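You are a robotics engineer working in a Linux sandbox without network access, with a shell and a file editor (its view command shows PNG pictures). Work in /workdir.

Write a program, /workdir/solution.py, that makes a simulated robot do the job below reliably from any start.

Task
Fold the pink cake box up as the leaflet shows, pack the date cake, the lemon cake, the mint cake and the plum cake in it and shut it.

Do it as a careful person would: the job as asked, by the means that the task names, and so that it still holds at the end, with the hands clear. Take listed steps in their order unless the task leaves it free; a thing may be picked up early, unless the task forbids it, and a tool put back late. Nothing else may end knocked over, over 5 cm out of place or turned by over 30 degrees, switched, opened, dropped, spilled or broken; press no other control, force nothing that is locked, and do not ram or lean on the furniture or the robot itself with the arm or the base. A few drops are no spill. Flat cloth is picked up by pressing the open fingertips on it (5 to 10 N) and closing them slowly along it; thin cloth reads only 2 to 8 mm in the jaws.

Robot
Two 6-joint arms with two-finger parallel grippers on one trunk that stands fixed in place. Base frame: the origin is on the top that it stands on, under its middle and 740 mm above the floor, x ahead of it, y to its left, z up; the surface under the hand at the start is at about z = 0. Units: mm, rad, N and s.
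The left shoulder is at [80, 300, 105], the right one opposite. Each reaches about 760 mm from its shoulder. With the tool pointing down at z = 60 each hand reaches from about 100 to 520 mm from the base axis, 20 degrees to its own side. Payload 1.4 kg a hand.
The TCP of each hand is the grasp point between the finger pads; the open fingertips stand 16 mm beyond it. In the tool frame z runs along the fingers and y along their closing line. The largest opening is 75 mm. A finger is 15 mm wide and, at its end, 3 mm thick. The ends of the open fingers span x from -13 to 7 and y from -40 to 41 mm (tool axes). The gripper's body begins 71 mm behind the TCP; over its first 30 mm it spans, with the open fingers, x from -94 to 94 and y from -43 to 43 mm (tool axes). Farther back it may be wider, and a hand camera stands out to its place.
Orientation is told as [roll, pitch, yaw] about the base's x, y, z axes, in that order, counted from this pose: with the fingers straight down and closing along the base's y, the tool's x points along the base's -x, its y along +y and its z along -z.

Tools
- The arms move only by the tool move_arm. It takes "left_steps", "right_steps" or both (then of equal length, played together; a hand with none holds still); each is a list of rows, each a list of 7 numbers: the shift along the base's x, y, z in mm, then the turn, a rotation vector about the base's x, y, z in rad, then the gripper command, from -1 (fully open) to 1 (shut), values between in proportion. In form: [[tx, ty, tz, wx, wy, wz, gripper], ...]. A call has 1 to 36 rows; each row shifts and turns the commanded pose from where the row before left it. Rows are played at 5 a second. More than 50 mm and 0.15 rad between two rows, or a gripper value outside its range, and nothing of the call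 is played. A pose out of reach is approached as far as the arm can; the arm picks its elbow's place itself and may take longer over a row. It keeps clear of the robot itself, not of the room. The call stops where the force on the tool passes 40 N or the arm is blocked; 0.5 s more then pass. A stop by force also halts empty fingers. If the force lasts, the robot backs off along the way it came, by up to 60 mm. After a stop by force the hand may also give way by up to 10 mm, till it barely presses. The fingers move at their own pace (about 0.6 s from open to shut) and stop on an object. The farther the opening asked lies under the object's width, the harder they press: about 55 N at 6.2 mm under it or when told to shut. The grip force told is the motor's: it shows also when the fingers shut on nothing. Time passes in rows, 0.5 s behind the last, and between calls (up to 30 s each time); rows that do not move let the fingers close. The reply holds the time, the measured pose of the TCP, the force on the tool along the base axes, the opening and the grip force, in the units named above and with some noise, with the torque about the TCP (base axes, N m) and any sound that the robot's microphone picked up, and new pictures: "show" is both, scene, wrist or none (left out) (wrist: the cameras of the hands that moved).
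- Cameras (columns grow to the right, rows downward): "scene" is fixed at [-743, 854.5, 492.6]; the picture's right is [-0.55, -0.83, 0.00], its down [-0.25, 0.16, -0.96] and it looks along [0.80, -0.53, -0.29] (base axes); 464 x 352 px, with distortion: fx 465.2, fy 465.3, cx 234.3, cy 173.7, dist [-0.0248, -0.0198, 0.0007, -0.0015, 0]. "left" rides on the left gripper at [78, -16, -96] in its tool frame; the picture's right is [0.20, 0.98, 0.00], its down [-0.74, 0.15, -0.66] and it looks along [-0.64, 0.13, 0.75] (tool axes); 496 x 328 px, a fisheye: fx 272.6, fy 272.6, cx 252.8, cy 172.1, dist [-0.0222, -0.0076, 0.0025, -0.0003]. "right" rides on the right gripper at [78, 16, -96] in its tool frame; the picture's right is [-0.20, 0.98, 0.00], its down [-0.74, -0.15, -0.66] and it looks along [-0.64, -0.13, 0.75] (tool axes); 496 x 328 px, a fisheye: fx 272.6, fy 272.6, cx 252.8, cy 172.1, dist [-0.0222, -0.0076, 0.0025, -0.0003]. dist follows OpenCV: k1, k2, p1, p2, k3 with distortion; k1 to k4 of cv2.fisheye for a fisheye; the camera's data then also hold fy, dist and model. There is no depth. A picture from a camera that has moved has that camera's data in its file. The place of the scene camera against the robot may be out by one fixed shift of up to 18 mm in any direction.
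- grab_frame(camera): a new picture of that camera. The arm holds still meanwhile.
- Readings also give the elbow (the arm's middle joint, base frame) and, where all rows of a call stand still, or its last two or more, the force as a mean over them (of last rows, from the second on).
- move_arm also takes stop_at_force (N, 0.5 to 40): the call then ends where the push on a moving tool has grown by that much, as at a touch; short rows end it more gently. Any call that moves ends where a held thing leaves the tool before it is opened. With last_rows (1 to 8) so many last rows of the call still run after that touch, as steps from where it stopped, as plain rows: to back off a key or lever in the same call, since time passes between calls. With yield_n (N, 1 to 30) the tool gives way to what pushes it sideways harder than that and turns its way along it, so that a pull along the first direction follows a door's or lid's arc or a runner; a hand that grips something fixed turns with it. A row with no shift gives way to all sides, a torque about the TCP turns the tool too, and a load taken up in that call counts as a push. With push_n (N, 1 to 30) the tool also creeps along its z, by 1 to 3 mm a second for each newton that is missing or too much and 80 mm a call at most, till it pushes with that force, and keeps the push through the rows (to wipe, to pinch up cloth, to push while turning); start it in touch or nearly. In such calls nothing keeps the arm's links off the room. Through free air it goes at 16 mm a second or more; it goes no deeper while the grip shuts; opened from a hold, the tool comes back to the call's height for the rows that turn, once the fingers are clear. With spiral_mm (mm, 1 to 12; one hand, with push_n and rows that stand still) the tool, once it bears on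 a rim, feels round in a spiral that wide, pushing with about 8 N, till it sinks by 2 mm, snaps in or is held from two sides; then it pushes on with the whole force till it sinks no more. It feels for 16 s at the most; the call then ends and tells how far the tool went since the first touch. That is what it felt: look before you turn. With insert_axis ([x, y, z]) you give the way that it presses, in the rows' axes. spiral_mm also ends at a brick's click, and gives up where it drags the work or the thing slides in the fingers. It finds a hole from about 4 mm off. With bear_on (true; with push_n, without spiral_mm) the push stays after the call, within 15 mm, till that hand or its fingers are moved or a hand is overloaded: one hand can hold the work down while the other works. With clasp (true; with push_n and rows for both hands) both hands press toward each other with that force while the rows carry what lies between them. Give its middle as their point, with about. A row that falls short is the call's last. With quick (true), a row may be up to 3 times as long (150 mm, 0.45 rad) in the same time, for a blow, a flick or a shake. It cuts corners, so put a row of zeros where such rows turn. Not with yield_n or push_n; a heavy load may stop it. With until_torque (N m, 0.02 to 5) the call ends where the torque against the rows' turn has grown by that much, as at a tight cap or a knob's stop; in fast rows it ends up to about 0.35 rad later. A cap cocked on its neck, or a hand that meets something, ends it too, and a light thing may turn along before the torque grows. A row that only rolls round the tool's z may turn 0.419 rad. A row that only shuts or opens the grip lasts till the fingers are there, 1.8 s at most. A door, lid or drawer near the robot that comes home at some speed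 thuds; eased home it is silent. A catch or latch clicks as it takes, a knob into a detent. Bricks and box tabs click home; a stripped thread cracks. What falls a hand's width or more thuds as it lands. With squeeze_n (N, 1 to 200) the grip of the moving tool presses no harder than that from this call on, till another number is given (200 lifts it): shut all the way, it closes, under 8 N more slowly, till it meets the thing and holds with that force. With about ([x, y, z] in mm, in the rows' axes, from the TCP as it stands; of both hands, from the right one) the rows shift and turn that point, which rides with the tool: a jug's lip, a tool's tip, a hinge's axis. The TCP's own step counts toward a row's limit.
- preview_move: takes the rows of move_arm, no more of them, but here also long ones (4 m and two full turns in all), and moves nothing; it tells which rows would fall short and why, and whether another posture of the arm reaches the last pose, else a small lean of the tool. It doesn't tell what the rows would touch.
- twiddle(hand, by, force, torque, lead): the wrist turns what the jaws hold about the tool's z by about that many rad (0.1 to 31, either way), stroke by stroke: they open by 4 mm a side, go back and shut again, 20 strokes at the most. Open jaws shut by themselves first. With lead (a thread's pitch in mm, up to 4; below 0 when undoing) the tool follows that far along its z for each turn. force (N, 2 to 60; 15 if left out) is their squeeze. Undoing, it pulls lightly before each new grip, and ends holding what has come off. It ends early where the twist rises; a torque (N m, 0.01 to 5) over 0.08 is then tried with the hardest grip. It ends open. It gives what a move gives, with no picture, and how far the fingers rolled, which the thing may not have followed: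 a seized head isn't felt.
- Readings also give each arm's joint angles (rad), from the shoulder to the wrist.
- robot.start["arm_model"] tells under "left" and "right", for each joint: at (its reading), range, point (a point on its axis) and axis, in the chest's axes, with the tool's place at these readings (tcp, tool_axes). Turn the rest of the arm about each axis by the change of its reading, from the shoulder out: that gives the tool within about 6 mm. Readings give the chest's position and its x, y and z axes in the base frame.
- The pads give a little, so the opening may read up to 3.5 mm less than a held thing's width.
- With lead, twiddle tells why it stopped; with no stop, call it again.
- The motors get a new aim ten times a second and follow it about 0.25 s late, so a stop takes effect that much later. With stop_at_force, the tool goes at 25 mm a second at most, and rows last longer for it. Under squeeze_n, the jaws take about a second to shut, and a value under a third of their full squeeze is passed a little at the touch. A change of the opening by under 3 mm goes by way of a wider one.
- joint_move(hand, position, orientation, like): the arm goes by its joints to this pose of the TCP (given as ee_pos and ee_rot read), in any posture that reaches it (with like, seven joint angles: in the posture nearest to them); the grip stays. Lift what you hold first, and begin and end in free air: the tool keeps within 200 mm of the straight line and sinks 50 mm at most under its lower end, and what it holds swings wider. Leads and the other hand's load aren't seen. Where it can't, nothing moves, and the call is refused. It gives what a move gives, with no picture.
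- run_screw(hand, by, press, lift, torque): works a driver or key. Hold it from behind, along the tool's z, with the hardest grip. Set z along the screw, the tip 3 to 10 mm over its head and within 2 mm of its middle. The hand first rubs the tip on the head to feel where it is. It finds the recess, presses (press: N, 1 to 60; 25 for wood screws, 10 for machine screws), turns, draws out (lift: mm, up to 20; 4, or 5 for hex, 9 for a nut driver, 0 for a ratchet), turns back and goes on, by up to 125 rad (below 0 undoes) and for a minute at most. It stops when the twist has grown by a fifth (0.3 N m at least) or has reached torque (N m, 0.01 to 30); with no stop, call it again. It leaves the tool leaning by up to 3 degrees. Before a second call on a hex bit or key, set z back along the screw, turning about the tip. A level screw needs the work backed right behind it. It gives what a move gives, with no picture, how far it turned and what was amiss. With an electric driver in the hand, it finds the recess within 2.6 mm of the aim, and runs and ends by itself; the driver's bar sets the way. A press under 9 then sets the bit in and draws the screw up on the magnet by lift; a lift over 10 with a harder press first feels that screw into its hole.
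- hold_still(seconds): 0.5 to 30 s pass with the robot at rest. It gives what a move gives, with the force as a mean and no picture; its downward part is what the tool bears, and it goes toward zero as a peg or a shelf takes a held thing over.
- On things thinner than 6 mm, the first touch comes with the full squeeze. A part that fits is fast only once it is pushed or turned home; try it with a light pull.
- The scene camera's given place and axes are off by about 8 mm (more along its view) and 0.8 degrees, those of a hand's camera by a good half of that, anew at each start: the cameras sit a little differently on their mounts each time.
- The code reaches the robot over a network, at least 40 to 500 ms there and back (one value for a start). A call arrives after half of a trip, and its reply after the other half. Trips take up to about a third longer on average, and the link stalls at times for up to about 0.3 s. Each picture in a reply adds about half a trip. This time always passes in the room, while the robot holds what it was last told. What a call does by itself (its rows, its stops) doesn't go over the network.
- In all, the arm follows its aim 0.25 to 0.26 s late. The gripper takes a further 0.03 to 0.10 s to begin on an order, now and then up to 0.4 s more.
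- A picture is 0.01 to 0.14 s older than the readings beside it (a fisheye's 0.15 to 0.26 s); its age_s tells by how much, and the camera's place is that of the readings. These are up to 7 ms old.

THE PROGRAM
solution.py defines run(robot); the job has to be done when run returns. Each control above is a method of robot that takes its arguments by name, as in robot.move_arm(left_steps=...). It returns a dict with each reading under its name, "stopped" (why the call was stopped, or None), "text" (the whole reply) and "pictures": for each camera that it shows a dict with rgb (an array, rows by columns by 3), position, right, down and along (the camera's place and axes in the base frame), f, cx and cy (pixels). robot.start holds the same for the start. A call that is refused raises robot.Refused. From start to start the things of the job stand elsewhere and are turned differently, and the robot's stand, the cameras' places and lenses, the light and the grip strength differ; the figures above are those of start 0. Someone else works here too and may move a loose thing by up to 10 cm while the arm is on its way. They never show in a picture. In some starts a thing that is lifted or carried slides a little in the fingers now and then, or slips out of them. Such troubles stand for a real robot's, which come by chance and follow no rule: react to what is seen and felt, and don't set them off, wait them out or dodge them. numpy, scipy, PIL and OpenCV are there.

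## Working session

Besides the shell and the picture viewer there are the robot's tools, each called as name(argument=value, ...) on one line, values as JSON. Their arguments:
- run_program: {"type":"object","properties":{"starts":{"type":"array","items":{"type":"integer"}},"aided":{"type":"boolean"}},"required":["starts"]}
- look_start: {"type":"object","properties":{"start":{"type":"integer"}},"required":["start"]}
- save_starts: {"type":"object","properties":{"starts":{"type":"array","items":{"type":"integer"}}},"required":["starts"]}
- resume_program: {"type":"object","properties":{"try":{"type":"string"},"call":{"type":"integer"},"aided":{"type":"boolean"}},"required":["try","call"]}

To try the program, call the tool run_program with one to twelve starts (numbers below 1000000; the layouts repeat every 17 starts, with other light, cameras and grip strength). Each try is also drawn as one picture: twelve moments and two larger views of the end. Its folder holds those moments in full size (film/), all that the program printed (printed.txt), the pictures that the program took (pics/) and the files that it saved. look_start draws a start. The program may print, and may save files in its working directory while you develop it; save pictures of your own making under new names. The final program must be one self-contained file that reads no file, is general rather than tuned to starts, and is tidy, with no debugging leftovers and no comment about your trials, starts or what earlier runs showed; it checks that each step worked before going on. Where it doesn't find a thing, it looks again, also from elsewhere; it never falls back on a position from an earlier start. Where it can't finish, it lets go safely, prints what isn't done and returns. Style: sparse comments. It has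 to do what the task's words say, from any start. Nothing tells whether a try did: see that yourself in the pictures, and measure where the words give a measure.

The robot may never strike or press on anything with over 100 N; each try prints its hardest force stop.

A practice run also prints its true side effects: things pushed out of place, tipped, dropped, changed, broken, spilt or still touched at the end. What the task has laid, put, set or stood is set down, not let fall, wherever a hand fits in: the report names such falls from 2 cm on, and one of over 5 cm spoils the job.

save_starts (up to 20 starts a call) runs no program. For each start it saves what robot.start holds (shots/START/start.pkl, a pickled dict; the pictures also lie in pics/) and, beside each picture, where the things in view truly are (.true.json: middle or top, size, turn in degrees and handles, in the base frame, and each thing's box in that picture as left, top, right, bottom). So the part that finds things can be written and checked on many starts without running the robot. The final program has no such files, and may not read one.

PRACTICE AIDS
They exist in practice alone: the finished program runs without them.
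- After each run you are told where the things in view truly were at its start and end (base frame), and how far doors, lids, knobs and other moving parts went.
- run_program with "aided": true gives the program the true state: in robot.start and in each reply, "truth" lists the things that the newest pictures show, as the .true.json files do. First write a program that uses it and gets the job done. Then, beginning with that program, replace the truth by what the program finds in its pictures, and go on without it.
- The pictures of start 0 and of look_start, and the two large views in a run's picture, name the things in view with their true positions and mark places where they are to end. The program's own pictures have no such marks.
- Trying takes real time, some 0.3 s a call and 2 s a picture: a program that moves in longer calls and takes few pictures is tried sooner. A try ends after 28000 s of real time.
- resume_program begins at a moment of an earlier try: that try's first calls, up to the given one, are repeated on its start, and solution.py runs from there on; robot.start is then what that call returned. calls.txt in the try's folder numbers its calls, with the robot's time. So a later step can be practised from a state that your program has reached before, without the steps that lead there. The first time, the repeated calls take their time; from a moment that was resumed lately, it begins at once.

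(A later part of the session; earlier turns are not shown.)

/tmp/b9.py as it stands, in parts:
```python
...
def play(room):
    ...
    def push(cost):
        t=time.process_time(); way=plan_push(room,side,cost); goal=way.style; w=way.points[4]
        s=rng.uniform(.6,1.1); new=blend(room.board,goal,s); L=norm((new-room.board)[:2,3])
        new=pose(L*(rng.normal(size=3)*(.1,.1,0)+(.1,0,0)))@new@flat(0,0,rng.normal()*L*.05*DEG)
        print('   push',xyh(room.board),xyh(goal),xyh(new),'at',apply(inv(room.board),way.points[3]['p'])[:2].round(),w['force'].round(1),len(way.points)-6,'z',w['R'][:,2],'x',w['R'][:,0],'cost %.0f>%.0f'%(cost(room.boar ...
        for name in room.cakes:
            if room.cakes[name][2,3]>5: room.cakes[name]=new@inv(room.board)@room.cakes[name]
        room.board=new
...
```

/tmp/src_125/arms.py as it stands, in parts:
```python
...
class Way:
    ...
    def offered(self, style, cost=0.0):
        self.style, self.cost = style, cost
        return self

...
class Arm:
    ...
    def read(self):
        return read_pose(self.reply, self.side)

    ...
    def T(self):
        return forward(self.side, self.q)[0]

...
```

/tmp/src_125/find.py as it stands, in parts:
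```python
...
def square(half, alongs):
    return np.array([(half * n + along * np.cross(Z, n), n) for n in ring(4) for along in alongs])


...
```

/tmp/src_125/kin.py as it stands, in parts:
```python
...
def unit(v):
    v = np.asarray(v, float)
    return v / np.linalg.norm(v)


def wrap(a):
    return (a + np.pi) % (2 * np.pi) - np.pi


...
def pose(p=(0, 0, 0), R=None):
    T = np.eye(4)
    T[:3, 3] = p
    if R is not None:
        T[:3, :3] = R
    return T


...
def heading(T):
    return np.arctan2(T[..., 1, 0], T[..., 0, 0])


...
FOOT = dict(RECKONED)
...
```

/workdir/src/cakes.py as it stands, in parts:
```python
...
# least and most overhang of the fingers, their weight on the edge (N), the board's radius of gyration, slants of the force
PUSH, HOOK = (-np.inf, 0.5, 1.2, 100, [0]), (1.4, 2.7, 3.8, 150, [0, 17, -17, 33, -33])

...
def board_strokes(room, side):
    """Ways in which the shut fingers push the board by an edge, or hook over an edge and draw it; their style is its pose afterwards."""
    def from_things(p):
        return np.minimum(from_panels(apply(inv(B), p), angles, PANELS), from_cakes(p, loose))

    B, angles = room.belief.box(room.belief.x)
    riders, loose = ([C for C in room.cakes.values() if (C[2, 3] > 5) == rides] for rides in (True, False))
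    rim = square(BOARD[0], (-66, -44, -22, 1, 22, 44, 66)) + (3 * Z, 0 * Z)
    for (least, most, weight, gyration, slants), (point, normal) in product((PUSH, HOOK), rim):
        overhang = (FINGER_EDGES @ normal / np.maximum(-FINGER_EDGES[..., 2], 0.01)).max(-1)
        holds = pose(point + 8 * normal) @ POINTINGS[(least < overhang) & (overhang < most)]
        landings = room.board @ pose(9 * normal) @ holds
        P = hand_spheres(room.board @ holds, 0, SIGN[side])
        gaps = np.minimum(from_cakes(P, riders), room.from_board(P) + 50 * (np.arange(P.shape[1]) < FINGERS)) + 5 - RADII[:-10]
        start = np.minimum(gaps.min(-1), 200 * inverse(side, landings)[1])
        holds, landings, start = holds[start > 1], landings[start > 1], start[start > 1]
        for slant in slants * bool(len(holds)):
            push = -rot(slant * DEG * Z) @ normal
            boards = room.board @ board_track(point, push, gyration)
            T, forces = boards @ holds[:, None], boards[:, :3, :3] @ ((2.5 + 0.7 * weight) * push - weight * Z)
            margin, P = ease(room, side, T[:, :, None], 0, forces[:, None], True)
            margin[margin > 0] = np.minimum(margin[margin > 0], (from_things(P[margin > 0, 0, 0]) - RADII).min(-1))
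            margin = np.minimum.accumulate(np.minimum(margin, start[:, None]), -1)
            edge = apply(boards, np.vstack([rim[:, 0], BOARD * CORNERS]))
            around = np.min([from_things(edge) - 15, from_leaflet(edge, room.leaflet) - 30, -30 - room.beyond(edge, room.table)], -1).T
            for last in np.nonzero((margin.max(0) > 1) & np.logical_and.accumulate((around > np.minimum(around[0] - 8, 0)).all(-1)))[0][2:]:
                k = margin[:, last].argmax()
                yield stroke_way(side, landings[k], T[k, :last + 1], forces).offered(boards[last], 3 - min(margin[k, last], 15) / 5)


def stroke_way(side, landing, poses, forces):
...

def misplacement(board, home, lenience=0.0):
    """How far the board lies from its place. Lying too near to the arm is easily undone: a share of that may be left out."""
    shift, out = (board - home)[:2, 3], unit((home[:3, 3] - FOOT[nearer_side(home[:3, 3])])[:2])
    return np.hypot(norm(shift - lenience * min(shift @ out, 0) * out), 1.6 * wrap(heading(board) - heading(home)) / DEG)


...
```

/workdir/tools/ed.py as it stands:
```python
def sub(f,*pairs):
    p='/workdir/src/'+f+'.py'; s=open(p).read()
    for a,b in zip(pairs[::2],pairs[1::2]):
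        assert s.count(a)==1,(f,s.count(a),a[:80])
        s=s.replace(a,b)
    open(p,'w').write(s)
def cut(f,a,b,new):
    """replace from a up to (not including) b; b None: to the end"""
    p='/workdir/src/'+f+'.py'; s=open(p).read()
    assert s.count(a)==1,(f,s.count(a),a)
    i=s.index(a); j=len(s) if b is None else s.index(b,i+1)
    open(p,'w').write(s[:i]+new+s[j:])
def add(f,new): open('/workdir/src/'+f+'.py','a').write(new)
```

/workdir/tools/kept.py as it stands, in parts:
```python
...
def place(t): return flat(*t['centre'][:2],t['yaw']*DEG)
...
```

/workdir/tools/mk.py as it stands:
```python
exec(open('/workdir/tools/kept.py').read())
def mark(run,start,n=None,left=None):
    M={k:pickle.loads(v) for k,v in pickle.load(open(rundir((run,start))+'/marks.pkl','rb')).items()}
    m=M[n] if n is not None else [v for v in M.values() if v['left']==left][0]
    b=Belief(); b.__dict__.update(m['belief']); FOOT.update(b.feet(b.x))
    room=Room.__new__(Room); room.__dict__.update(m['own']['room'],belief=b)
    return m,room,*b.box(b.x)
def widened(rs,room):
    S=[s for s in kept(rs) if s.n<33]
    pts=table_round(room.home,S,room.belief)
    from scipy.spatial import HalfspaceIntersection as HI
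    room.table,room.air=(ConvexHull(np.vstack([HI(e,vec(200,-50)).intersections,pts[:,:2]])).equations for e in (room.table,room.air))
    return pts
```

run_program(starts=[15,16,32,33,49,50], aided=true)

```text
start 15: the program ran to its end; ended at 371 s after 133 calls; force stops 0; side effects: none; picture: runs/126_start15/film.png
truly, at the start (base frame, mm): pink cake box middle [299.0, 209.0, 2.0], turned 99.0 degrees; date cake middle [778.0, 272.0, 20.0], turned -173.0 degrees; pink cake box inside top [298.0, 209.0, 3.0], turned 99.0 degrees; lemon cake middle [688.0, 267.0, 20.0], turned -177.0 degrees; mint cake middle [692.0, 177.0, 20.0], turned -173.0 degrees; plum cake middle [782.0, 182.0, 20.0], turned 175.0 degrees; pink cake box right front ear middle [394.0, 331.0, 2.0], turned to -0.0 degrees (shut 90.0, open 0.0); pink cake box front wall middle [409.0, 226.0, 2.0], turned to -0.0 degrees (shut 90.0, open 0.0); pink cake box wall top middle [436.0, 231.0, 2.0], turned to -0.0 degrees (shut 90.0, open 0.0); pink cake box inner wall middle [462.0, 235.0, 2.0], turned to 0.0 degrees (shut 90.0, open 0.0); pink cake box right side middle [283.0, 313.0, 2.0], turned to 0.0 degrees (shut 90.0, open 0.0); pink cake box left front ear middle [427.0, 122.0, 2.0], turned to -0.0 degrees (shut 90.0, open 0.0); pink cake box left side middle [316.0, 105.0, 2.0], turned to 0.0 degrees (shut 90.0, open 0.0); pink cake box right back ear middle [174.0, 296.0, 2.0], turned to 0.0 degrees (shut 90.0, open 0.0); pink cake box back wall middle [190.0, 191.0, 2.0], turned to -0.0 degrees (shut 90.0, open 0.0); pink cake box left back ear middle [207.0, 87.0, 2.0], turned to 0.0 degrees (shut 90.0, open 0.0)
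truly, at the end (base frame, mm): pink cake box middle [299.0, 209.0, 2.0], turned 99.0 degrees; date cake middle [269.0, 179.0, 14.0], turned 100.0 degrees; pink cake box inside top [298.0, 209.0, 3.0], turned 99.0 degrees; lemon cake middle [322.0, 245.0, 14.0], turned 99.0 degrees; mint cake middle [340.0, 194.0, 14.0], turned 99.0 degrees; plum cake middle [260.0, 241.0, 14.0], turned 101.0 degrees; pink cake box left back ear middle [207.0, 87.0, 2.0], turned to 0.0 degrees (shut 90.0, open 0.0); pink cake box left lid wing middle [98.0, 80.0, 2.0], turned to 0.0 degrees (shut 90.0, open 0.0); cake board middle [741.0, 216.0, 5.0], turned 176.0 degrees; pink cake box left side middle [316.0, 105.0, 2.0], turned to 0.0 degrees (shut 90.0, open 0.0); pink cake box back wall middle [190.0, 191.0, 2.0], turned to 0.0 degrees (shut 90.0, open 0.0); pink cake box lid middle [86.0, 175.0, 2.0], turned to -0.0 degrees (shut 90.0, open 0.0); pink cake box inner wall middle [462.0, 235.0, 2.0], turned to -0.0 degrees (shut 90.0, open 0.0); pink cake box wall top middle [436.0, 231.0, 2.0], turned to -0.0 degrees (shut 90.0, open 0.0); pink cake box left front ear middle [427.0, 122.0, 2.0], turned to 0.0 degrees (shut 90.0, open 0.0); pink cake box front wall middle [409.0, 226.0, 2.0], turned to 0.0 degrees (shut 90.0, open 0.0)
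truly, parts that move: pink cake box right front ear turns from 90 (shut) to 0 (open) degrees: -0 at the start, -0 to -0 on the way, 0 at the end; pink cake box front wall turns from 90 (shut) to 0 (open) degrees: -0 at the start, -0 to -0 on the way, 0 at the end; pink cake box wall top turns from 90 (shut) to 0 (open) degrees: -0 at the start, -0 to -0 on the way, -0 at the end; pink cake box inner wall turns from 90 (shut) to 0 (open) degrees: 0 at the start, 0 to 0 on the way, -0 at the end; pink cake box right side turns from 90 (shut) to 0 (open) degrees: 0 at the start, 0 to 0 on the way, 0 at the end; pink cake box left front ear turns from 90 (shut) to 0 (open) degrees: -0 at the start, -0 to -0 on the way, 0 at the end; pink cake box left side turns from 90 (shut) to 0 (open) degrees: 0 at the start, 0 to 0 on the way, 0 at the end; pink cake box right back ear turns from 90 (shut) to 0 (open) degrees: 0 at the start, 0 to 0 on the way, 0 at the end

start 16: the program ran to its end; ended at 420 s after 164 calls; force stops 0; side effects: none; picture: runs/126_start16/film.png
truly, at the start (base frame, mm): pink cake box middle [359.0, 147.0, 2.0], turned 102.0 degrees; date cake middle [735.0, 186.0, 20.0], turned -138.0 degrees; pink cake box inside top [357.0, 147.0, 3.0], turned 102.0 degrees; lemon cake middle [664.0, 131.0, 20.0], turned -142.0 degrees; mint cake middle [719.0, 60.0, 20.0], turned -138.0 degrees; plum cake middle [790.0, 115.0, 20.0], turned -150.0 degrees; pink cake box right front ear middle [447.0, 273.0, 2.0], turned to -0.0 degrees (shut 90.0, open 0.0); pink cake box right side middle [337.0, 251.0, 2.0], turned to 0.0 degrees (shut 90.0, open 0.0); pink cake box front wall middle [467.0, 169.0, 2.0], turned to -0.0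 degrees (shut 90.0, open 0.0); pink cake box wall top middle [494.0, 175.0, 2.0], turned to -0.0 degrees (shut 90.0, open 0.0); pink cake box inner wall middle [520.0, 180.0, 2.0], turned to 0.0 degrees (shut 90.0, open 0.0); pink cake box right back ear middle [229.0, 228.0, 2.0], turned to 0.0 degrees (shut 90.0, open 0.0); cake box leaflet middle [597.0, -164.0, 133.0], turned 173.0 degrees; pink cake box back wall middle [250.0, 125.0, 2.0], turned to -0.0 degrees (shut 90.0, open 0.0); pink cake box left front ear middle [490.0, 66.0, 2.0], turned to -0.0 degrees (shut 90.0, open 0.0); pink cake box left side middle [380.0, 43.0, 2.0], turned to 0.0 degrees (shut 90.0, open 0.0)
truly, at the end (base frame, mm): pink cake box middle [359.0, 147.0, 2.0], turned 102.0 degrees; date cake middle [318.0, 175.0, 14.0], turned -78.0 degrees; pink cake box inside top [357.0, 147.0, 3.0], turned 102.0 degrees; lemon cake middle [393.0, 131.0, 14.0], turned -169.0 degrees; mint cake middle [333.0, 108.0, 14.0], turned -77.0 degrees; plum cake middle [390.0, 192.0, 14.0], turned -170.0 degrees; pink cake box inner wall middle [520.0, 180.0, 2.0], turned to -0.0 degrees (shut 90.0, open 0.0); pink cake box wall top middle [494.0, 175.0, 2.0], turned to -0.0 degrees (shut 90.0, open 0.0); pink cake box front wall middle [467.0, 169.0, 2.0], turned to 0.0 degrees (shut 90.0, open 0.0); pink cake box left front ear middle [490.0, 66.0, 2.0], turned to 0.0 degrees (shut 90.0, open 0.0); pink cake box right front ear middle [447.0, 273.0, 2.0], turned to -0.0 degrees (shut 90.0, open 0.0); cake board middle [730.0, 109.0, 5.0], turned -143.0 degrees; pink cake box left back ear middle [272.0, 22.0, 2.0], turned to 0.0 degrees (shut 90.0, open 0.0); pink cake box left lid wing middle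 [163.0, 9.0, 2.0], turned to 0.0 degrees (shut 90.0, open 0.0); pink cake box left side middle [380.0, 43.0, 2.0], turned to 0.0 degrees (shut 90.0, open 0.0); pink cake box right side middle [337.0, 251.0, 2.0], turned to 0.0 degrees (shut 90.0, open 0.0)
truly, parts that move: pink cake box right front ear turns from 90 (shut) to 0 (open) degrees: -0 at the start, -0 to -0 on the way, -0 at the end; pink cake box right side turns from 90 (shut) to 0 (open) degrees: 0 at the start, 0 to 0 on the way, 0 at the end; pink cake box front wall turns from 90 (shut) to 0 (open) degrees: -0 at the start, -0 to -0 on the way, 0 at the end; pink cake box wall top turns from 90 (shut) to 0 (open) degrees: -0 at the start, -0 to -0 on the way, -0 at the end; pink cake box inner wall turns from 90 (shut) to 0 (open) degrees: 0 at the start, 0 to 0 on the way, -0 at the end; pink cake box right back ear turns from 90 (shut) to 0 (open) degrees: 0 at the start, 0 to 0 on the way, 0 at the end; pink cake box back wall turns from 90 (shut) to 0 (open) degrees: -0 at the start, -0 to -0 on the way, 0 at the end; pink cake box left front ear turns from 90 (shut) to 0 (open) degrees: -0 at the start, -0 to -0 on the way, 0 at the end

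start 32: the program ran to its end; ended at 303 s after 118 calls; force stops 0; side effects: none; picture: runs/126_start32/film.png
truly, at the start (base frame, mm): pink cake box middle [299.0, 209.0, 2.0], turned 99.0 degrees; date cake middle [778.0, 272.0, 20.0], turned -173.0 degrees; pink cake box inside top [298.0, 209.0, 3.0], turned 99.0 degrees; lemon cake middle [688.0, 267.0, 20.0], turned -177.0 degrees; mint cake middle [692.0, 177.0, 20.0], turned -173.0 degrees; plum cake middle [782.0, 182.0, 20.0], turned 175.0 degrees; pink cake box right front ear middle [394.0, 331.0, 2.0], turned to -0.0 degrees (shut 90.0, open 0.0); pink cake box front wall middle [409.0, 226.0, 2.0], turned to -0.0 degrees (shut 90.0, open 0.0); pink cake box wall top middle [436.0, 231.0, 2.0], turned to -0.0 degrees (shut 90.0, open 0.0); pink cake box inner wall middle [462.0, 235.0, 2.0], turned to 0.0 degrees (shut 90.0, open 0.0); pink cake box right side middle [283.0, 313.0, 2.0], turned to 0.0 degrees (shut 90.0, open 0.0); pink cake box left front ear middle [427.0, 122.0, 2.0], turned to -0.0 degrees (shut 90.0, open 0.0); pink cake box left side middle [316.0, 105.0, 2.0], turned to 0.0 degrees (shut 90.0, open 0.0); pink cake box right back ear middle [174.0, 296.0, 2.0], turned to 0.0 degrees (shut 90.0, open 0.0); pink cake box back wall middle [190.0, 191.0, 2.0], turned to -0.0 degrees (shut 90.0, open 0.0); pink cake box left back ear middle [207.0, 87.0, 2.0], turned to 0.0 degrees (shut 90.0, open 0.0)
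truly, at the end (base frame, mm): pink cake box middle [299.0, 209.0, 2.0], turned 99.0 degrees; date cake middle [262.0, 242.0, 14.0], turned 98.0 degrees; pink cake box inside top [298.0, 209.0, 3.0], turned 99.0 degrees; lemon cake middle [333.0, 186.0, 14.0], turned 100.0 degrees; mint cake middle [324.0, 250.0, 14.0], turned 99.0 degrees; plum cake middle [269.0, 176.0, 14.0], turned 99.0 degrees; pink cake box left back ear middle [207.0, 87.0, 2.0], turned to 0.0 degrees (shut 90.0, open 0.0); pink cake box left lid wing middle [98.0, 80.0, 2.0], turned to 0.0 degrees (shut 90.0, open 0.0); pink cake box inner wall middle [462.0, 235.0, 2.0], turned to -0.0 degrees (shut 90.0, open 0.0); pink cake box left side middle [316.0, 105.0, 2.0], turned to 0.0 degrees (shut 90.0, open 0.0); pink cake box wall top middle [436.0, 231.0, 2.0], turned to -0.0 degrees (shut 90.0, open 0.0); pink cake box back wall middle [190.0, 191.0, 2.0], turned to 0.0 degrees (shut 90.0, open 0.0); pink cake box lid middle [86.0, 175.0, 2.0], turned to -0.0 degrees (shut 90.0, open 0.0); pink cake box front wall middle [409.0, 226.0, 2.0], turned to 0.0 degrees (shut 90.0, open 0.0); pink cake box left front ear middle [427.0, 122.0, 2.0], turned to 0.0 degrees (shut 90.0, open 0.0); cake board middle [751.0, 228.0, 5.0], turned -173.0 degrees
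truly, parts that move: pink cake box right front ear turns from 90 (shut) to 0 (open) degrees: -0 at the start, -0 to -0 on the way, 0 at the end; pink cake box front wall turns from 90 (shut) to 0 (open) degrees: -0 at the start, -0 to -0 on the way, 0 at the end; pink cake box wall top turns from 90 (shut) to 0 (open) degrees: -0 at the start, -0 to -0 on the way, -0 at the end; pink cake box inner wall turns from 90 (shut) to 0 (open) degrees: 0 at the start, 0 to 0 on the way, -0 at the end; pink cake box right side turns from 90 (shut) to 0 (open) degrees: 0 at the start, 0 to 0 on the way, 0 at the end; pink cake box left front ear turns from 90 (shut) to 0 (open) degrees: -0 at the start, -0 to -0 on the way, 0 at the end; pink cake box left side turns from 90 (shut) to 0 (open) degrees: 0 at the start, 0 to 0 on the way, 0 at the end; pink cake box right back ear turns from 90 (shut) to 0 (open) degrees: 0 at the start, 0 to 0 on the way, 0 at the end

start 33: the program ran to its end; ended at 337 s after 145 calls; force stops 0; side effects: none; picture: runs/126_start33/film.png
truly, at the start (base frame, mm): pink cake box middle [359.0, 147.0, 2.0], turned 102.0 degrees; date cake middle [735.0, 186.0, 20.0], turned -138.0 degrees; pink cake box inside top [357.0, 147.0, 3.0], turned 102.0 degrees; lemon cake middle [664.0, 131.0, 20.0], turned -142.0 degrees; mint cake middle [719.0, 60.0, 20.0], turned -138.0 degrees; plum cake middle [790.0, 115.0, 20.0], turned -150.0 degrees; pink cake box right front ear middle [447.0, 273.0, 2.0], turned to -0.0 degrees (shut 90.0, open 0.0); pink cake box right side middle [337.0, 251.0, 2.0], turned to 0.0 degrees (shut 90.0, open 0.0); pink cake box front wall middle [467.0, 169.0, 2.0], turned to -0.0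 degrees (shut 90.0, open 0.0); pink cake box wall top middle [494.0, 175.0, 2.0], turned to -0.0 degrees (shut 90.0, open 0.0); pink cake box inner wall middle [520.0, 180.0, 2.0], turned to 0.0 degrees (shut 90.0, open 0.0); pink cake box right back ear middle [229.0, 228.0, 2.0], turned to 0.0 degrees (shut 90.0, open 0.0); cake box leaflet middle [597.0, -164.0, 133.0], turned 173.0 degrees; pink cake box back wall middle [250.0, 125.0, 2.0], turned to -0.0 degrees (shut 90.0, open 0.0); pink cake box left front ear middle [490.0, 66.0, 2.0], turned to -0.0 degrees (shut 90.0, open 0.0); pink cake box left side middle [380.0, 43.0, 2.0], turned to 0.0 degrees (shut 90.0, open 0.0)
truly, at the end (base frame, mm): pink cake box middle [359.0, 147.0, 2.0], turned 102.0 degrees; date cake middle [394.0, 122.0, 14.0], turned -78.0 degrees; pink cake box inside top [357.0, 147.0, 3.0], turned 102.0 degrees; lemon cake middle [393.0, 186.0, 14.0], turned -78.0 degrees; mint cake middle [319.0, 174.0, 14.0], turned -83.0 degrees; plum cake middle [333.0, 113.0, 14.0], turned -77.0 degrees; pink cake box inner wall middle [520.0, 180.0, 2.0], turned to -0.0 degrees (shut 90.0, open 0.0); pink cake box left front ear middle [490.0, 66.0, 2.0], turned to 0.0 degrees (shut 90.0, open 0.0); pink cake box wall top middle [494.0, 175.0, 2.0], turned to -0.0 degrees (shut 90.0, open 0.0); cake board middle [735.0, 121.0, 5.0], turned -140.0 degrees; pink cake box front wall middle [467.0, 169.0, 2.0], turned to 0.0 degrees (shut 90.0, open 0.0); pink cake box left back ear middle [272.0, 22.0, 2.0], turned to 0.0 degrees (shut 90.0, open 0.0); pink cake box left lid wing middle [163.0, 9.0, 2.0], turned to 0.0 degrees (shut 90.0, open 0.0); cake box leaflet middle [597.0, -164.0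, 133.0], turned 173.0 degrees; pink cake box right front ear middle [447.0, 273.0, 2.0], turned to 0.0 degrees (shut 90.0, open 0.0); pink cake box left side middle [380.0, 43.0, 2.0], turned to 0.0 degrees (shut 90.0, open 0.0)
truly, parts that move: pink cake box right front ear turns from 90 (shut) to 0 (open) degrees: -0 at the start, -0 to -0 on the way, 0 at the end; pink cake box right side turns from 90 (shut) to 0 (open) degrees: 0 at the start, 0 to 0 on the way, 0 at the end; pink cake box front wall turns from 90 (shut) to 0 (open) degrees: -0 at the start, -0 to -0 on the way, 0 at the end; pink cake box wall top turns from 90 (shut) to 0 (open) degrees: -0 at the start, -0 to -0 on the way, -0 at the end; pink cake box inner wall turns from 90 (shut) to 0 (open) degrees: 0 at the start, 0 to 0 on the way, -0 at the end; pink cake box right back ear turns from 90 (shut) to 0 (open) degrees: 0 at the start, 0 to 0 on the way, 0 at the end; pink cake box back wall turns from 90 (shut) to 0 (open) degrees: -0 at the start, -0 to -0 on the way, 0 at the end; pink cake box left front ear turns from 90 (shut) to 0 (open) degrees: -0 at the start, -0 to -0 on the way, 0 at the end

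start 49: the program ran to its end; ended at 424 s after 149 calls; force stops 0; side effects: none; picture: runs/126_start49/film.png
truly, at the start (base frame, mm): pink cake box middle [299.0, 209.0, 2.0], turned 99.0 degrees; date cake middle [778.0, 272.0, 20.0], turned -173.0 degrees; pink cake box inside top [298.0, 209.0, 3.0], turned 99.0 degrees; lemon cake middle [688.0, 267.0, 20.0], turned -177.0 degrees; mint cake middle [692.0, 177.0, 20.0], turned -173.0 degrees; plum cake middle [782.0, 182.0, 20.0], turned 175.0 degrees; pink cake box right front ear middle [394.0, 331.0, 2.0], turned to -0.0 degrees (shut 90.0, open 0.0); pink cake box front wall middle [409.0, 226.0, 2.0], turned to -0.0 degrees (shut 90.0, open 0.0); pink cake box wall top middle [436.0, 231.0, 2.0], turned to -0.0 degrees (shut 90.0, open 0.0); pink cake box inner wall middle [462.0, 235.0, 2.0], turned to 0.0 degrees (shut 90.0, open 0.0); pink cake box right side middle [283.0, 313.0, 2.0], turned to 0.0 degrees (shut 90.0, open 0.0); pink cake box left front ear middle [427.0, 122.0, 2.0], turned to -0.0 degrees (shut 90.0, open 0.0); pink cake box left side middle [316.0, 105.0, 2.0], turned to 0.0 degrees (shut 90.0, open 0.0); pink cake box right back ear middle [174.0, 296.0, 2.0], turned to 0.0 degrees (shut 90.0, open 0.0); pink cake box back wall middle [190.0, 191.0, 2.0], turned to -0.0 degrees (shut 90.0, open 0.0); pink cake box left back ear middle [207.0, 87.0, 2.0], turned to 0.0 degrees (shut 90.0, open 0.0)
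truly, at the end (base frame, mm): pink cake box middle [299.0, 209.0, 2.0], turned 99.0 degrees; date cake middle [258.0, 231.0, 14.0], turned 98.0 degrees; pink cake box inside top [298.0, 209.0, 3.0], turned 99.0 degrees; lemon cake middle [330.0, 248.0, 14.0], turned 99.0 degrees; mint cake middle [336.0, 194.0, 14.0], turned 100.0 degrees; plum cake middle [265.0, 169.0, 14.0], turned 100.0 degrees; pink cake box left back ear middle [207.0, 87.0, 2.0], turned to 0.0 degrees (shut 90.0, open 0.0); cake board middle [723.0, 224.0, 5.0], turned -180.0 degrees; pink cake box left side middle [316.0, 105.0, 2.0], turned to 0.0 degrees (shut 90.0, open 0.0); pink cake box left lid wing middle [98.0, 80.0, 2.0], turned to 0.0 degrees (shut 90.0, open 0.0); pink cake box inner wall middle [462.0, 235.0, 2.0], turned to -0.0 degrees (shut 90.0, open 0.0); pink cake box back wall middle [190.0, 191.0, 2.0], turned to 0.0 degrees (shut 90.0, open 0.0); pink cake box wall top middle [436.0, 231.0, 2.0], turned to -0.0 degrees (shut 90.0, open 0.0); pink cake box left front ear middle [427.0, 122.0, 2.0], turned to 0.0 degrees (shut 90.0, open 0.0); pink cake box lid middle [86.0, 175.0, 2.0], turned to -0.0 degrees (shut 90.0, open 0.0); pink cake box front wall middle [409.0, 226.0, 2.0], turned to 0.0 degrees (shut 90.0, open 0.0)
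truly, parts that move: pink cake box right front ear turns from 90 (shut) to 0 (open) degrees: -0 at the start, -0 to -0 on the way, 0 at the end; pink cake box front wall turns from 90 (shut) to 0 (open) degrees: -0 at the start, -0 to -0 on the way, 0 at the end; pink cake box wall top turns from 90 (shut) to 0 (open) degrees: -0 at the start, -0 to -0 on the way, -0 at the end; pink cake box inner wall turns from 90 (shut) to 0 (open) degrees: 0 at the start, 0 to 0 on the way, -0 at the end; pink cake box right side turns from 90 (shut) to 0 (open) degrees: 0 at the start, 0 to 0 on the way, 0 at the end; pink cake box left front ear turns from 90 (shut) to 0 (open) degrees: -0 at the start, -0 to -0 on the way, 0 at the end; pink cake box left side turns from 90 (shut) to 0 (open) degrees: 0 at the start, 0 to 0 on the way, 0 at the end; pink cake box right back ear turns from 90 (shut) to 0 (open) degrees: 0 at the start, 0 to 0 on the way, 0 at the end

start 50: the program ran to its end; ended at 538 s after 190 calls; force stops 0; side effects: none; picture: runs/126_start50/film.png
truly, at the start (base frame, mm): pink cake box middle [359.0, 147.0, 2.0], turned 102.0 degrees; date cake middle [735.0, 186.0, 20.0], turned -138.0 degrees; pink cake box inside top [357.0, 147.0, 3.0], turned 102.0 degrees; lemon cake middle [664.0, 131.0, 20.0], turned -142.0 degrees; mint cake middle [719.0, 60.0, 20.0], turned -138.0 degrees; plum cake middle [790.0, 115.0, 20.0], turned -150.0 degrees; pink cake box right front ear middle [447.0, 273.0, 2.0], turned to -0.0 degrees (shut 90.0, open 0.0); pink cake box right side middle [337.0, 251.0, 2.0], turned to 0.0 degrees (shut 90.0, open 0.0); pink cake box front wall middle [467.0, 169.0, 2.0], turned to -0.0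 degrees (shut 90.0, open 0.0); pink cake box wall top middle [494.0, 175.0, 2.0], turned to -0.0 degrees (shut 90.0, open 0.0); pink cake box inner wall middle [520.0, 180.0, 2.0], turned to 0.0 degrees (shut 90.0, open 0.0); pink cake box right back ear middle [229.0, 228.0, 2.0], turned to 0.0 degrees (shut 90.0, open 0.0); cake box leaflet middle [597.0, -164.0, 133.0], turned 173.0 degrees; pink cake box back wall middle [250.0, 125.0, 2.0], turned to -0.0 degrees (shut 90.0, open 0.0); pink cake box left front ear middle [490.0, 66.0, 2.0], turned to -0.0 degrees (shut 90.0, open 0.0); pink cake box left side middle [380.0, 43.0, 2.0], turned to 0.0 degrees (shut 90.0, open 0.0)
truly, at the end (base frame, mm): pink cake box middle [359.0, 147.0, 2.0], turned 102.0 degrees; date cake middle [396.0, 129.0, 14.0], turned -171.0 degrees; lemon cake middle [387.0, 189.0, 14.0], turned -170.0 degrees; mint cake middle [321.0, 171.0, 14.0], turned -167.0 degrees; plum cake middle [332.0, 116.0, 14.0], turned -169.0 degrees; pink cake box left back ear middle [272.0, 22.0, 2.0], turned to 0.0 degrees (shut 90.0, open 0.0); pink cake box inner wall middle [520.0, 180.0, 2.0], turned to -0.0 degrees (shut 90.0, open 0.0); pink cake box wall top middle [494.0, 175.0, 2.0], turned to -0.0 degrees (shut 90.0, open 0.0); pink cake box left lid wing middle [163.0, 9.0, 2.0], turned to -0.0 degrees (shut 90.0, open 0.0); pink cake box left side middle [380.0, 43.0, 2.0], turned to 0.0 degrees (shut 90.0, open 0.0); pink cake box front wall middle [467.0, 169.0, 2.0], turned to 0.0 degrees (shut 90.0, open 0.0); pink cake box left front ear middle [490.0, 66.0, 2.0], turned to 0.0 degrees (shut 90.0, open 0.0); cake board middle [758.0, 126.0, 5.0], turned -136.0 degrees; pink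 cake box back wall middle [250.0, 125.0, 2.0], turned to 0.0 degrees (shut 90.0, open 0.0); pink cake box right front ear middle [447.0, 273.0, 2.0], turned to 0.0 degrees (shut 90.0, open 0.0); pink cake box lid middle [147.0, 104.0, 2.0], turned to -0.0 degrees (shut 90.0, open 0.0)
truly, parts that move: pink cake box right front ear turns from 90 (shut) to 0 (open) degrees: -0 at the start, -0 to -0 on the way, 0 at the end; pink cake box right side turns from 90 (shut) to 0 (open) degrees: 0 at the start, 0 to 0 on the way, 0 at the end; pink cake box front wall turns from 90 (shut) to 0 (open) degrees: -0 at the start, -0 to -0 on the way, 0 at the end; pink cake box wall top turns from 90 (shut) to 0 (open) degrees: -0 at the start, -0 to -0 on the way, -0 at the end; pink cake box inner wall turns from 90 (shut) to 0 (open) degrees: 0 at the start, 0 to 0 on the way, -0 at the end; pink cake box right back ear turns from 90 (shut) to 0 (open) degrees: 0 at the start, 0 to 0 on the way, 0 at the end; pink cake box back wall turns from 90 (shut) to 0 (open) degrees: -0 at the start, -0 to -0 on the way, 0 at the end; pink cake box left front ear turns from 90 (shut) to 0 (open) degrees: -0 at the start, -0 to -0 on the way, 0 at the end
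```

```bash
cd /workdir; for r in runs/126_*; do echo == $r; grep -E "push|  board|carry|END|TROUBLE|Not done|stopped" $r/printed.txt | sed 's/home ([^)]*) //; s/guess ([^)]*) //' | head -32 | cut -c1-150; done
```

```text
== runs/126_start15
  carry lemon left (29,32,0) tilt 41
  carry lemon left (29,32,-0) tilt 0
  carry mint left (29,-32,-0) tilt 46
  board #67 seen (731,220,2) true [735.0, 225.0] -177.0
  push (731,220,2) -> (696,157,7) at [22. 93.] f [-2.6 -4.5 -3.8] 5 z [ 0.8 -0.1 -0.6] x [ 0.2  1.  -0. ] cost 134>101 0s
  board #74 seen (707,144,12) true [707.0, 141.0] -170.0
  carry date left (321,24,-11) tilt 52
  carry date left (-35,-32,0) tilt 30
  push (707,144,12) -> (654,206,3) at [  1. -93.] f [-3.6  3.7 -3.8] 6 z [ 0.6 -0.5 -0.6] x [ 0.6  0.8 -0. ] cost 158>6 1s
  board #103 seen (658,223,-0) true [661.0, 220.0] 180.0
  carry plum left (-35,38,-0) tilt 46
  carry plum left (-35,38,0) tilt 0
  board #126 seen (658,221,0) true [661.0, 220.0] 180.0
  push (658,221,0) -> (733,222,1) at [-93.  -1.] f [ 3.3  0.  -1.2] 5 z [ 0.4 -0.2 -0.9] x [-0.4 -0.9 -0. ] cost 30>3 1s
  board #133 seen (739,217,-6) true [741.0, 216.0] 176.0
END all done
== runs/126_start16
  carry lemon left (29,-32,-0) tilt 50
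  board #47 seen (725,116,37) true [727.0, 123.0] -142.0
  push (725,116,37) -> (679,75,47) at [93. 66.] f [-4.  -3.2 -3.8] 5 z [ 0.8 -0.1 -0.6] x [-0.2 -1.  -0. ] cost 265>122 0s
  board #52 seen (702,64,56) true [699.0, 68.0] -123.0
  carry date left (-35,32,0) tilt 50
  push (702,64,56) -> (705,153,54) at [-93. -44.] f [ 0.1  5.2 -3.8] 6 z [ 0.8 -0.4 -0.5] x [-0.5 -0.9 -0. ] cost 210>155 0s
  board #74 seen (714,167,56) true [716.0, 172.0] -125.0
  push (714,167,56) -> (669,120,71) at [93. 66.] f [-3.9 -3.4 -3.8] 6 z [ 0.7 -0.  -0.7] x [ 0.  1. -0.] cost 188>105 1s
  board #83 seen (694,109,76) true [688.0, 109.0] -104.0
  push (694,109,76) -> (681,151,73) at [-93. -22.] f [-1.6  4.9 -3.8] 3 z [ 0.8 -0.1 -0.6] x [-0.2 -1.  -0. ] cost 167>104 0s
  board #92 seen (685,167,76) true [682.0, 166.0] -105.0
  carry mint left (-35,-32,-0) tilt 52
  TROUBLE #99 the mint cake was missed ['pack', 'carry', 'carry']
  push (685,167,76) -> (676,195,74) at [-93. -22.] f [-1.6  4.9 -3.8] 2 z [ 0.8 -0.1 -0.6] x [-0.2 -1.  -0. ] cost 128>101 1s
  board #111 seen (681,207,77) true [679.0, 208.0] -105.0
  carry mint left (-35,-32,0) tilt 52
  carry plum left (304,-9,-21) tilt 52
  carry plum left (29,38,-0) tilt 41
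  board #149 seen (678,207,76) true [679.0, 208.0] -105.0
  push (678,207,76) -> (694,133,63) at [ 93. -22.] f [ 1.5 -4.9 -3.8] 6 z [ 0.7 -0.3 -0.6] x [ 0.4  0.9 -0. ] cost 102>46 1s
  board #154 seen (681,112,60) true [680.0, 110.0] -121.0
  push (681,112,60) -> (698,136,49) at [-93.  66.] f [ 1.9  2.8 -1.2] 3 z [ 0.4 -0.1 -0.9] x [ 0.3  1.  -0. ] cost 43>26 1s
  board #159 seen (708,133,49) true [705.0, 136.0] -132.0
  push (708,133,49) -> (728,112,37) at [66. 93.] f [ 2.4 -2.4 -1.2] 3 z [ 0.7  0.1 -0.7] x [ 0.2 -1.  -0. ] cost 24>5 1s
  board #164 seen (732,108,37) true [730.0, 109.0] -143.0
END all done
== runs/126_start32
  carry lemon left (29,32,-0) tilt 41
  TROUBLE #38 the lemon cake was missed ['pack', 'carry', 'carry']
  carry lemon left (29,32,-0) tilt 41
  carry mint left (29,32,-0) tilt 46
  carry lemon left (29,-32,0) tilt 46
  board #71 seen (735,223,4) true [735.0, 225.0] -177.0
  push (735,223,4) -> (709,171,8) at [22. 93.] f [-2.4 -4.6 -3.8] 4 z [ 0.8  0.1 -0.6] x [-0.1  1.  -0. ] cost 130>107 0s
  board #78 seen (714,156,9) true [717.0, 156.0] -173.0
  push (714,156,9) -> (665,221,-1) at [  1. -93.] f [-3.3  3.9 -3.8] 6 z [ 0.8  0.1 -0.6] x [ 0.1 -1.  -0. ] cost 150>4 1s
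  board #87 seen (674,232,-7) true [681.0, 234.0] 173.0
  carry date left (-35,32,0) tilt 50
  carry plum left (-35,-32,0) tilt 50
  board #113 seen (680,234,-6) true [681.0, 234.0] 173.0
  push (680,234,-6) -> (732,218,6) at [-93. -66.] f [ 4.8 -1.9 -3.8] 5 z [ 0.2 -0.8 -0.5] x [-1.  -0.2 -0. ] cost 28>6 1s
  board #118 seen (752,224,6) true [751.0, 228.0] -173.0
END all done
== runs/126_start33
  carry lemon left (29,32,-0) tilt 50
  board #49 seen (727,115,37) true [727.0, 123.0] -142.0
  push (727,115,37) -> (681,74,47) at [93. 66.] f [-4.  -3.2 -3.8] 5 z [ 0.9 -0.1 -0.5] x [-0.2 -1.  -0. ] cost 314>131 0s
  board #54 seen (698,59,55) true [697.0, 62.0] -122.0
  carry date left (29,-32,0) tilt 50
  push (698,59,55) -> (703,148,53) at [-93. -44.] f [ 0.2  5.2 -3.8] 6 z [ 0.7 -0.4 -0.6] x [-0.5 -0.9 -0. ] cost 214>153 0s
  board #78 seen (720,163,58) true [717.0, 165.0] -122.0
  push (720,163,58) -> (668,130,74) at [93. 66.] f [-4.6 -2.4 -3.8] 6 z [ 0.7  0.  -0.7] x [-0.  1. -0.] cost 201>102 0s
  board #89 seen (680,121,75) true [676.0, 118.0] -103.0
  push (680,121,75) -> (678,196,74) at [-93. -22.] f [-0.2  5.2 -3.8] 5 z [ 0.8 -0.1 -0.6] x [-0.2 -1.  -0. ] cost 138>102 1s
  board #98 seen (683,213,80) true [678.0, 214.0] -100.0
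  carry mint left (-35,32,0) tilt 52
  carry plum left (-35,-32,-0) tilt 52
  board #125 seen (674,218,80) true [678.0, 214.0] -100.0
  push (674,218,80) -> (695,146,67) at [ 93. -22.] f [ 1.8 -4.8 -3.8] 6 z [ 0.7 -0.2 -0.6] x [ 0.3  0.9 -0. ] cost 114>56 1s
  board #130 seen (677,113,64) true [686.0, 112.0] -117.0
  push (677,113,64) -> (709,92,49) at [66. 93.] f [ 2.9 -1.7 -1.2] 4 z [ 0.6 -0.  -0.8] x [-0. -1. -0.] cost 49>33 1s
  board #135 seen (681,106,62) true [685.0, 112.0] -117.0
  push (681,106,62) -> (703,138,48) at [-93.  66.] f [ 1.7  2.9 -1.2] 4 z [ 0.4 -0.1 -0.9] x [ 0.2  1.  -0. ] cost 49>26 1s
  board #140 seen (708,140,49) true [712.0, 145.0] -130.0
  push (708,140,49) -> (728,119,38) at [66. 93.] f [ 2.4 -2.4 -1.2] 3 z [ 0.7 -0.  -0.7] x [-0. -1. -0.] cost 29>4 1s
  board #145 seen (730,114,39) true [735.0, 121.0] -140.0
END all done
== runs/126_start49
  carry lemon left (29,32,0) tilt 41
  carry mint left (29,-32,0) tilt 46
  board #57 seen (731,222,1) true [735.0, 225.0] -177.0
  push (731,222,1) -> (695,159,6) at [22. 93.] f [-2.7 -4.4 -3.8] 5 z [ 0.8  0.  -0.6] x [-0.  1. -0.] cost 137>103 0s
  board #68 seen (703,143,8) true [708.0, 144.0] -172.0
  carry date left (342,-84,-21) tilt 52
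  carry date left (-35,32,0) tilt 46
  carry date left (-35,32,-0) tilt 0
  push (703,143,8) -> (656,209,-2) at [  1. -93.] f [-3.2  4.  -3.8] 6 z [ 0.7 -0.4 -0.6] x [-0.5 -0.9 -0. ] cost 137>5 1s
  board #108 seen (666,221,-3) true [671.0, 224.0] 178.0
  carry plum left (204,-148,-33) tilt 50
  carry plum left (-35,-32,0) tilt 22
  board #132 seen (666,224,-2) true [671.0, 224.0] 178.0
  push (666,224,-2) -> (726,221,-2) at [-93.  -1.] f [ 3.3 -0.1 -1.2] 4 z [ 0.4 -0.1 -0.9] x [-0.2 -1.  -0. ] cost 27>5 1s
  board #137 seen (686,222,-3) true [689.0, 223.0] 177.0
  push (686,222,-3) -> (731,220,-2) at [-93.  -1.] f [ 3.3 -0.2 -1.2] 3 z [ 0.4  0.1 -0.9] x [-0.2  1.  -0. ] cost 19>6 1s
  board #144 seen (699,222,-2) true [703.0, 222.0] 178.0
  push (699,222,-2) -> (727,222,1) at [-93. -22.] f [ 3.3 -0.  -1.2] 2 z [ 0.4 -0.  -0.9] x [-0. -1. -0.] cost 14>2 1s
  board #149 seen (720,219,-1) true [723.0, 224.0] -180.0
END all done
== runs/126_start50
  carry lemon left (29,32,-0) tilt 50
  board #47 seen (726,117,37) true [727.0, 123.0] -142.0
  push (726,117,37) -> (668,87,52) at [93. 66.] f [-4.8 -2.  -3.8] 6 z [ 0.8 -0.1 -0.6] x [-0.1 -1.  -0. ] cost 301>96 0s
  board #52 seen (684,80,56) true [682.0, 78.0] -122.0
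  carry date left (29,-32,0) tilt 46
  TROUBLE #61 the date cake was missed ['pack', 'carry', 'carry']
  carry date left (29,-32,0) tilt 46
  push (684,80,56) -> (660,68,59) at [93.  1.] f [-4.7 -2.1 -3.8] 2 z [ 0.6 -0.5 -0.6] x [ 0.6  0.8 -0. ] cost 170>135 0s
  board #81 seen (655,54,63) true [659.0, 56.0] -117.0
  push (655,54,63) -> (661,96,67) at [-93. -66.] f [ 0.7  5.1 -3.8] 3 z [ 0.5 -0.7 -0.5] x [ 0.8  0.6 -0. ] cost 151>113 1s
  board #91 seen (675,116,73) true [673.0, 116.0] -110.0
  push (675,116,73) -> (651,82,69) at [ 93. -66.] f [-3.  -4.2 -3.8] 3 z [ 0.8  0.2 -0.5] x [ 0.2 -1.  -0. ] cost 114>92 1s
  board #100 seen (653,70,67) true [654.0, 70.0] -111.0
  push (653,70,67) -> (656,99,65) at [-93.  -1.] f [ 0.6  5.1 -3.8] 2 z [ 0.5 -0.5 -0.7] x [-0.7 -0.7 -0. ] cost 124>93 1s
  board #114 seen (668,114,69) true [669.0, 113.0] -112.0
  carry mint left (-35,32,-0) tilt 52
  push (668,114,69) -> (644,77,78) at [93. 66.] f [-3.  -4.2 -3.8] 4 z [ 0.5  0.2 -0.8] x [-0.4  0.9 -0. ] cost 113>91 1s
  board #133 seen (658,67,81) true [659.0, 64.0] -99.0
  push (658,67,81) -> (661,140,94) at [-93. -66.] f [ 0.6  5.1 -3.8] 6 z [ 0.7 -0.5 -0.5] x [ 0.6  0.8 -0. ] cost 104>60 1s
  board #140 seen (669,149,98) true [664.0, 146.0] -81.0
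  carry plum left (-35,-32,0) tilt 50
  board #156 seen (660,147,99) true [664.0, 146.0] -81.0
  push (660,147,99) -> (718,145,77) at [66. 93.] f [ 3.3  0.3 -1.2] 6 z [ 0.4  0.1 -0.9] x [-0.2  1.  -0. ] cost 103>68 1s
  board #161 seen (723,146,80) true [664.0, 146.0] -81.0
  push (723,146,80) -> (760,134,66) at [66. 93.] f [ 3.2 -0.8 -1.2] 4 z [ 0.7  0.1 -0.7] x [-0.1  1.  -0. ] cost 74>59 0s
  board #168 seen (759,134,68) true [764.0, 135.0] -111.0
  push (759,134,68) -> (742,113,71) at [93. 22.] f [-3.2 -4.1 -3.8] 2 z [ 0.8 -0.2 -0.6] x [ 0.3  1.  -0. ] cost 61>56 0s
  board #173 seen (741,95,69) true [747.0, 93.0] -111.0
  push (741,95,69) -> (737,135,58) at [-93.  66.] f [-0.8  5.1 -3.8] 4 z [ 0.5 -0.5 -0.7] x [-0.7 -0.7 -0. ] cost 57>40 0s
  board #178 seen (758,144,54) true [760.0, 142.0] -126.0
  push (758,144,54) -> (735,111,58) at [93. 44.] f [-3.  -4.2 -3.8] 3 z [ 0.8 -0.2 -0.6] x [ 0.3  1.  -0. ] cost 49>35 0s
  board #185 seen (735,89,56) true [737.0, 87.0] -123.0
```

```bash
cd /workdir; python3 - <<'E'
exec(open('tools/ed.py').read())
sub('cakes',"(-np.inf, 0.5, 1.2, 100, [0]), (1.4, 2.7, 3.8, 150,","(-np.inf, 0.5, 2.1, 100, [0]), (1.4, 2.7, 3.8, 138,",
"""np.minimum(around[0] - 8, 0)).all(-1)))[0][2:]:
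                k = margin[:, last].argmax()
                yield stroke_way(side, landings[k], T[k, :last + 1], forces).offered(boards[last], 3 - min(margin[k, last], 15) / 5)
""","""np.minimum(around[0] - 8, 0)).all(-1)))[0][1:]:
                k, drift = margin[:, last].argmax(), weight * (3 * out + aside * (aside @ forces[last]))
                yield stroke_way(side, landings[k], T[k, :last + 1], forces).offered(pose(drift) @ boards[last], 3 - min(margin[k, last], 15) / 5)
""","""    rim = square(""","""    out = unit((room.board[:3, 3] - FOOT[side]) * (1, 1, 0))
    aside, rim = np.cross(Z, out), square(""",
'''    """How far the board lies from its place. Lying too near to the arm is easily undone: a share of that may be left out."""
''','''    """How far the board lies from its place; the bias makes light of its lying too near to the arm, which is easily undone."""
''',"def misplacement(board, home, lenience=0.0)","def misplacement(board, home, bias=0.0)","shift - lenience * min(shift @ out, 0) * out","shift + bias * abs(shift @ out) * out",
"1.6 * wrap(heading(board)","(1.6 + bias) * wrap(heading(board)")
E
sed -i 's/s=rng.uniform(.6,1.1)/s=rng.uniform(.85,1.1)/; s/(.1,.1,0)+(.1,0,0)/(.07,.07,0)/' /tmp/b9.py
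export OMP_NUM_THREADS=1; (timeout 300 python3 /tmp/b9.py 32 12 > /tmp/o32 2>&1 &  timeout 300 python3 /tmp/b9.py 33 12 > /tmp/o33 2>&1; wait); cat /tmp/o32 /tmp/o33 | sed 's/ z \[.*cost/ cost/'
```

```text
(308,161,10)
(122, 32) [ 69. 301. 105.] ccccF 3
  carry lemon r619 tilt 41 (331,197,10) 3.0
  carry mint r636 tilt 52 (343,134,10) 3.0
  carry date r681 tilt 52 (498,287,-1) 0.0
  carry date r430 tilt 0 (268,186,10) 3.0
FAIL no push brings the cake board to a better place

(122, 32) [ 44. 302. 105.] ccpppcccpo 6
(122, 32) [ 52. 291. 105.] ccpppcccppo 7
(122, 32) [ 53. 299. 105.] ccppccpccpo 8
(122, 32) [ 49. 298. 105.] ccpF 3
  carry lemon r638 tilt 41 (331,197,10) 3.0
  carry mint r654 tilt 52 (343,134,10) 3.0
   push (727,226,3) (733,250,0) (734,250,0) at [-22. -93.] [-2.9  4.3 -3.8] 1 cost 173>169 0.5s
FAIL no push brings the cake board to a better place

(122, 32) [ 76. 292. 105.] ccccF 3
(122, 32) [ 43. 308. 105.] ccpF 3
(122, 32) [ 29. 306. 105.] ccpF 3
(122, 32) [ 64. 303. 105.] ccccF 3
(122, 32) [ 38. 299. 105.] ccpF 3
(122, 32) [ 82. 296. 105.] ccccF 3
(122, 32) [ 37. 295. 105.] ccpF 3
(317,131,11)
(122, 33) [ 40. 309. 105.] cpcccpcpppo 5
  carry lemon r648 tilt 46 (339,168,11) 3.0
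   push (724,118,38) (676,89,55) (665,87,56) at [93. 66.] [-5.1 -0.7 -3.8] 6 cost 274>105 0.4s
  carry date r625 tilt 41 (276,155,11) 3.0
  carry mint r702 tilt 52 (541,250,-6) 0.0
  carry mint r505 tilt 22 (352,106,11) 3.0
   push (665,87,56) (622,36,74) (617,35,78) at [93. 66.] [-4.6 -2.3 -3.8] 6 cost 145>103 0.6s
  carry plum r676 tilt 52 (289,92,11) 3.0
   push (617,35,78) (659,115,64) (648,96,64) at [-93.  66.] [ 1.3  5.  -3.8] 6 cost 143>65 0.8s
   push (648,96,64) (691,148,42) (692,145,39) at [-93.  66.] [ 1.9  3.5 -2.1] 6 cost 77>27 0.7s
   push (692,145,39) (725,119,37) (723,116,37) at [-1. 93.] [ 4.3 -2.9 -3.8] 2 cost 23>3 0.7s
  ok

(122, 33) [ 44. 298. 105.] cccpcpcppo 5
(122, 33) [ 63. 306. 105.] cccpcpcppo 5
(122, 33) [ 58. 305. 105.] cccpcpcppo 5
(122, 33) [ 56. 304. 105.] cccpcpcppo 5
(122, 33) [ 43. 305. 105.] cccpcpcppo 5
(122, 33) [ 27. 290. 105.] cpcpcpcppo 5
(122, 33) [ 64. 303. 105.] cccpcpcppo 6
(122, 33) [ 64. 305. 105.] cccpcpcppo 6
(122, 33) [ 56. 300. 105.] cccpcpcppo 5
(122, 33) [ 39. 299. 105.] cpcpcppcppo 7
(122, 33) [ 45. 303. 105.] cccpcpcpppo 5
```

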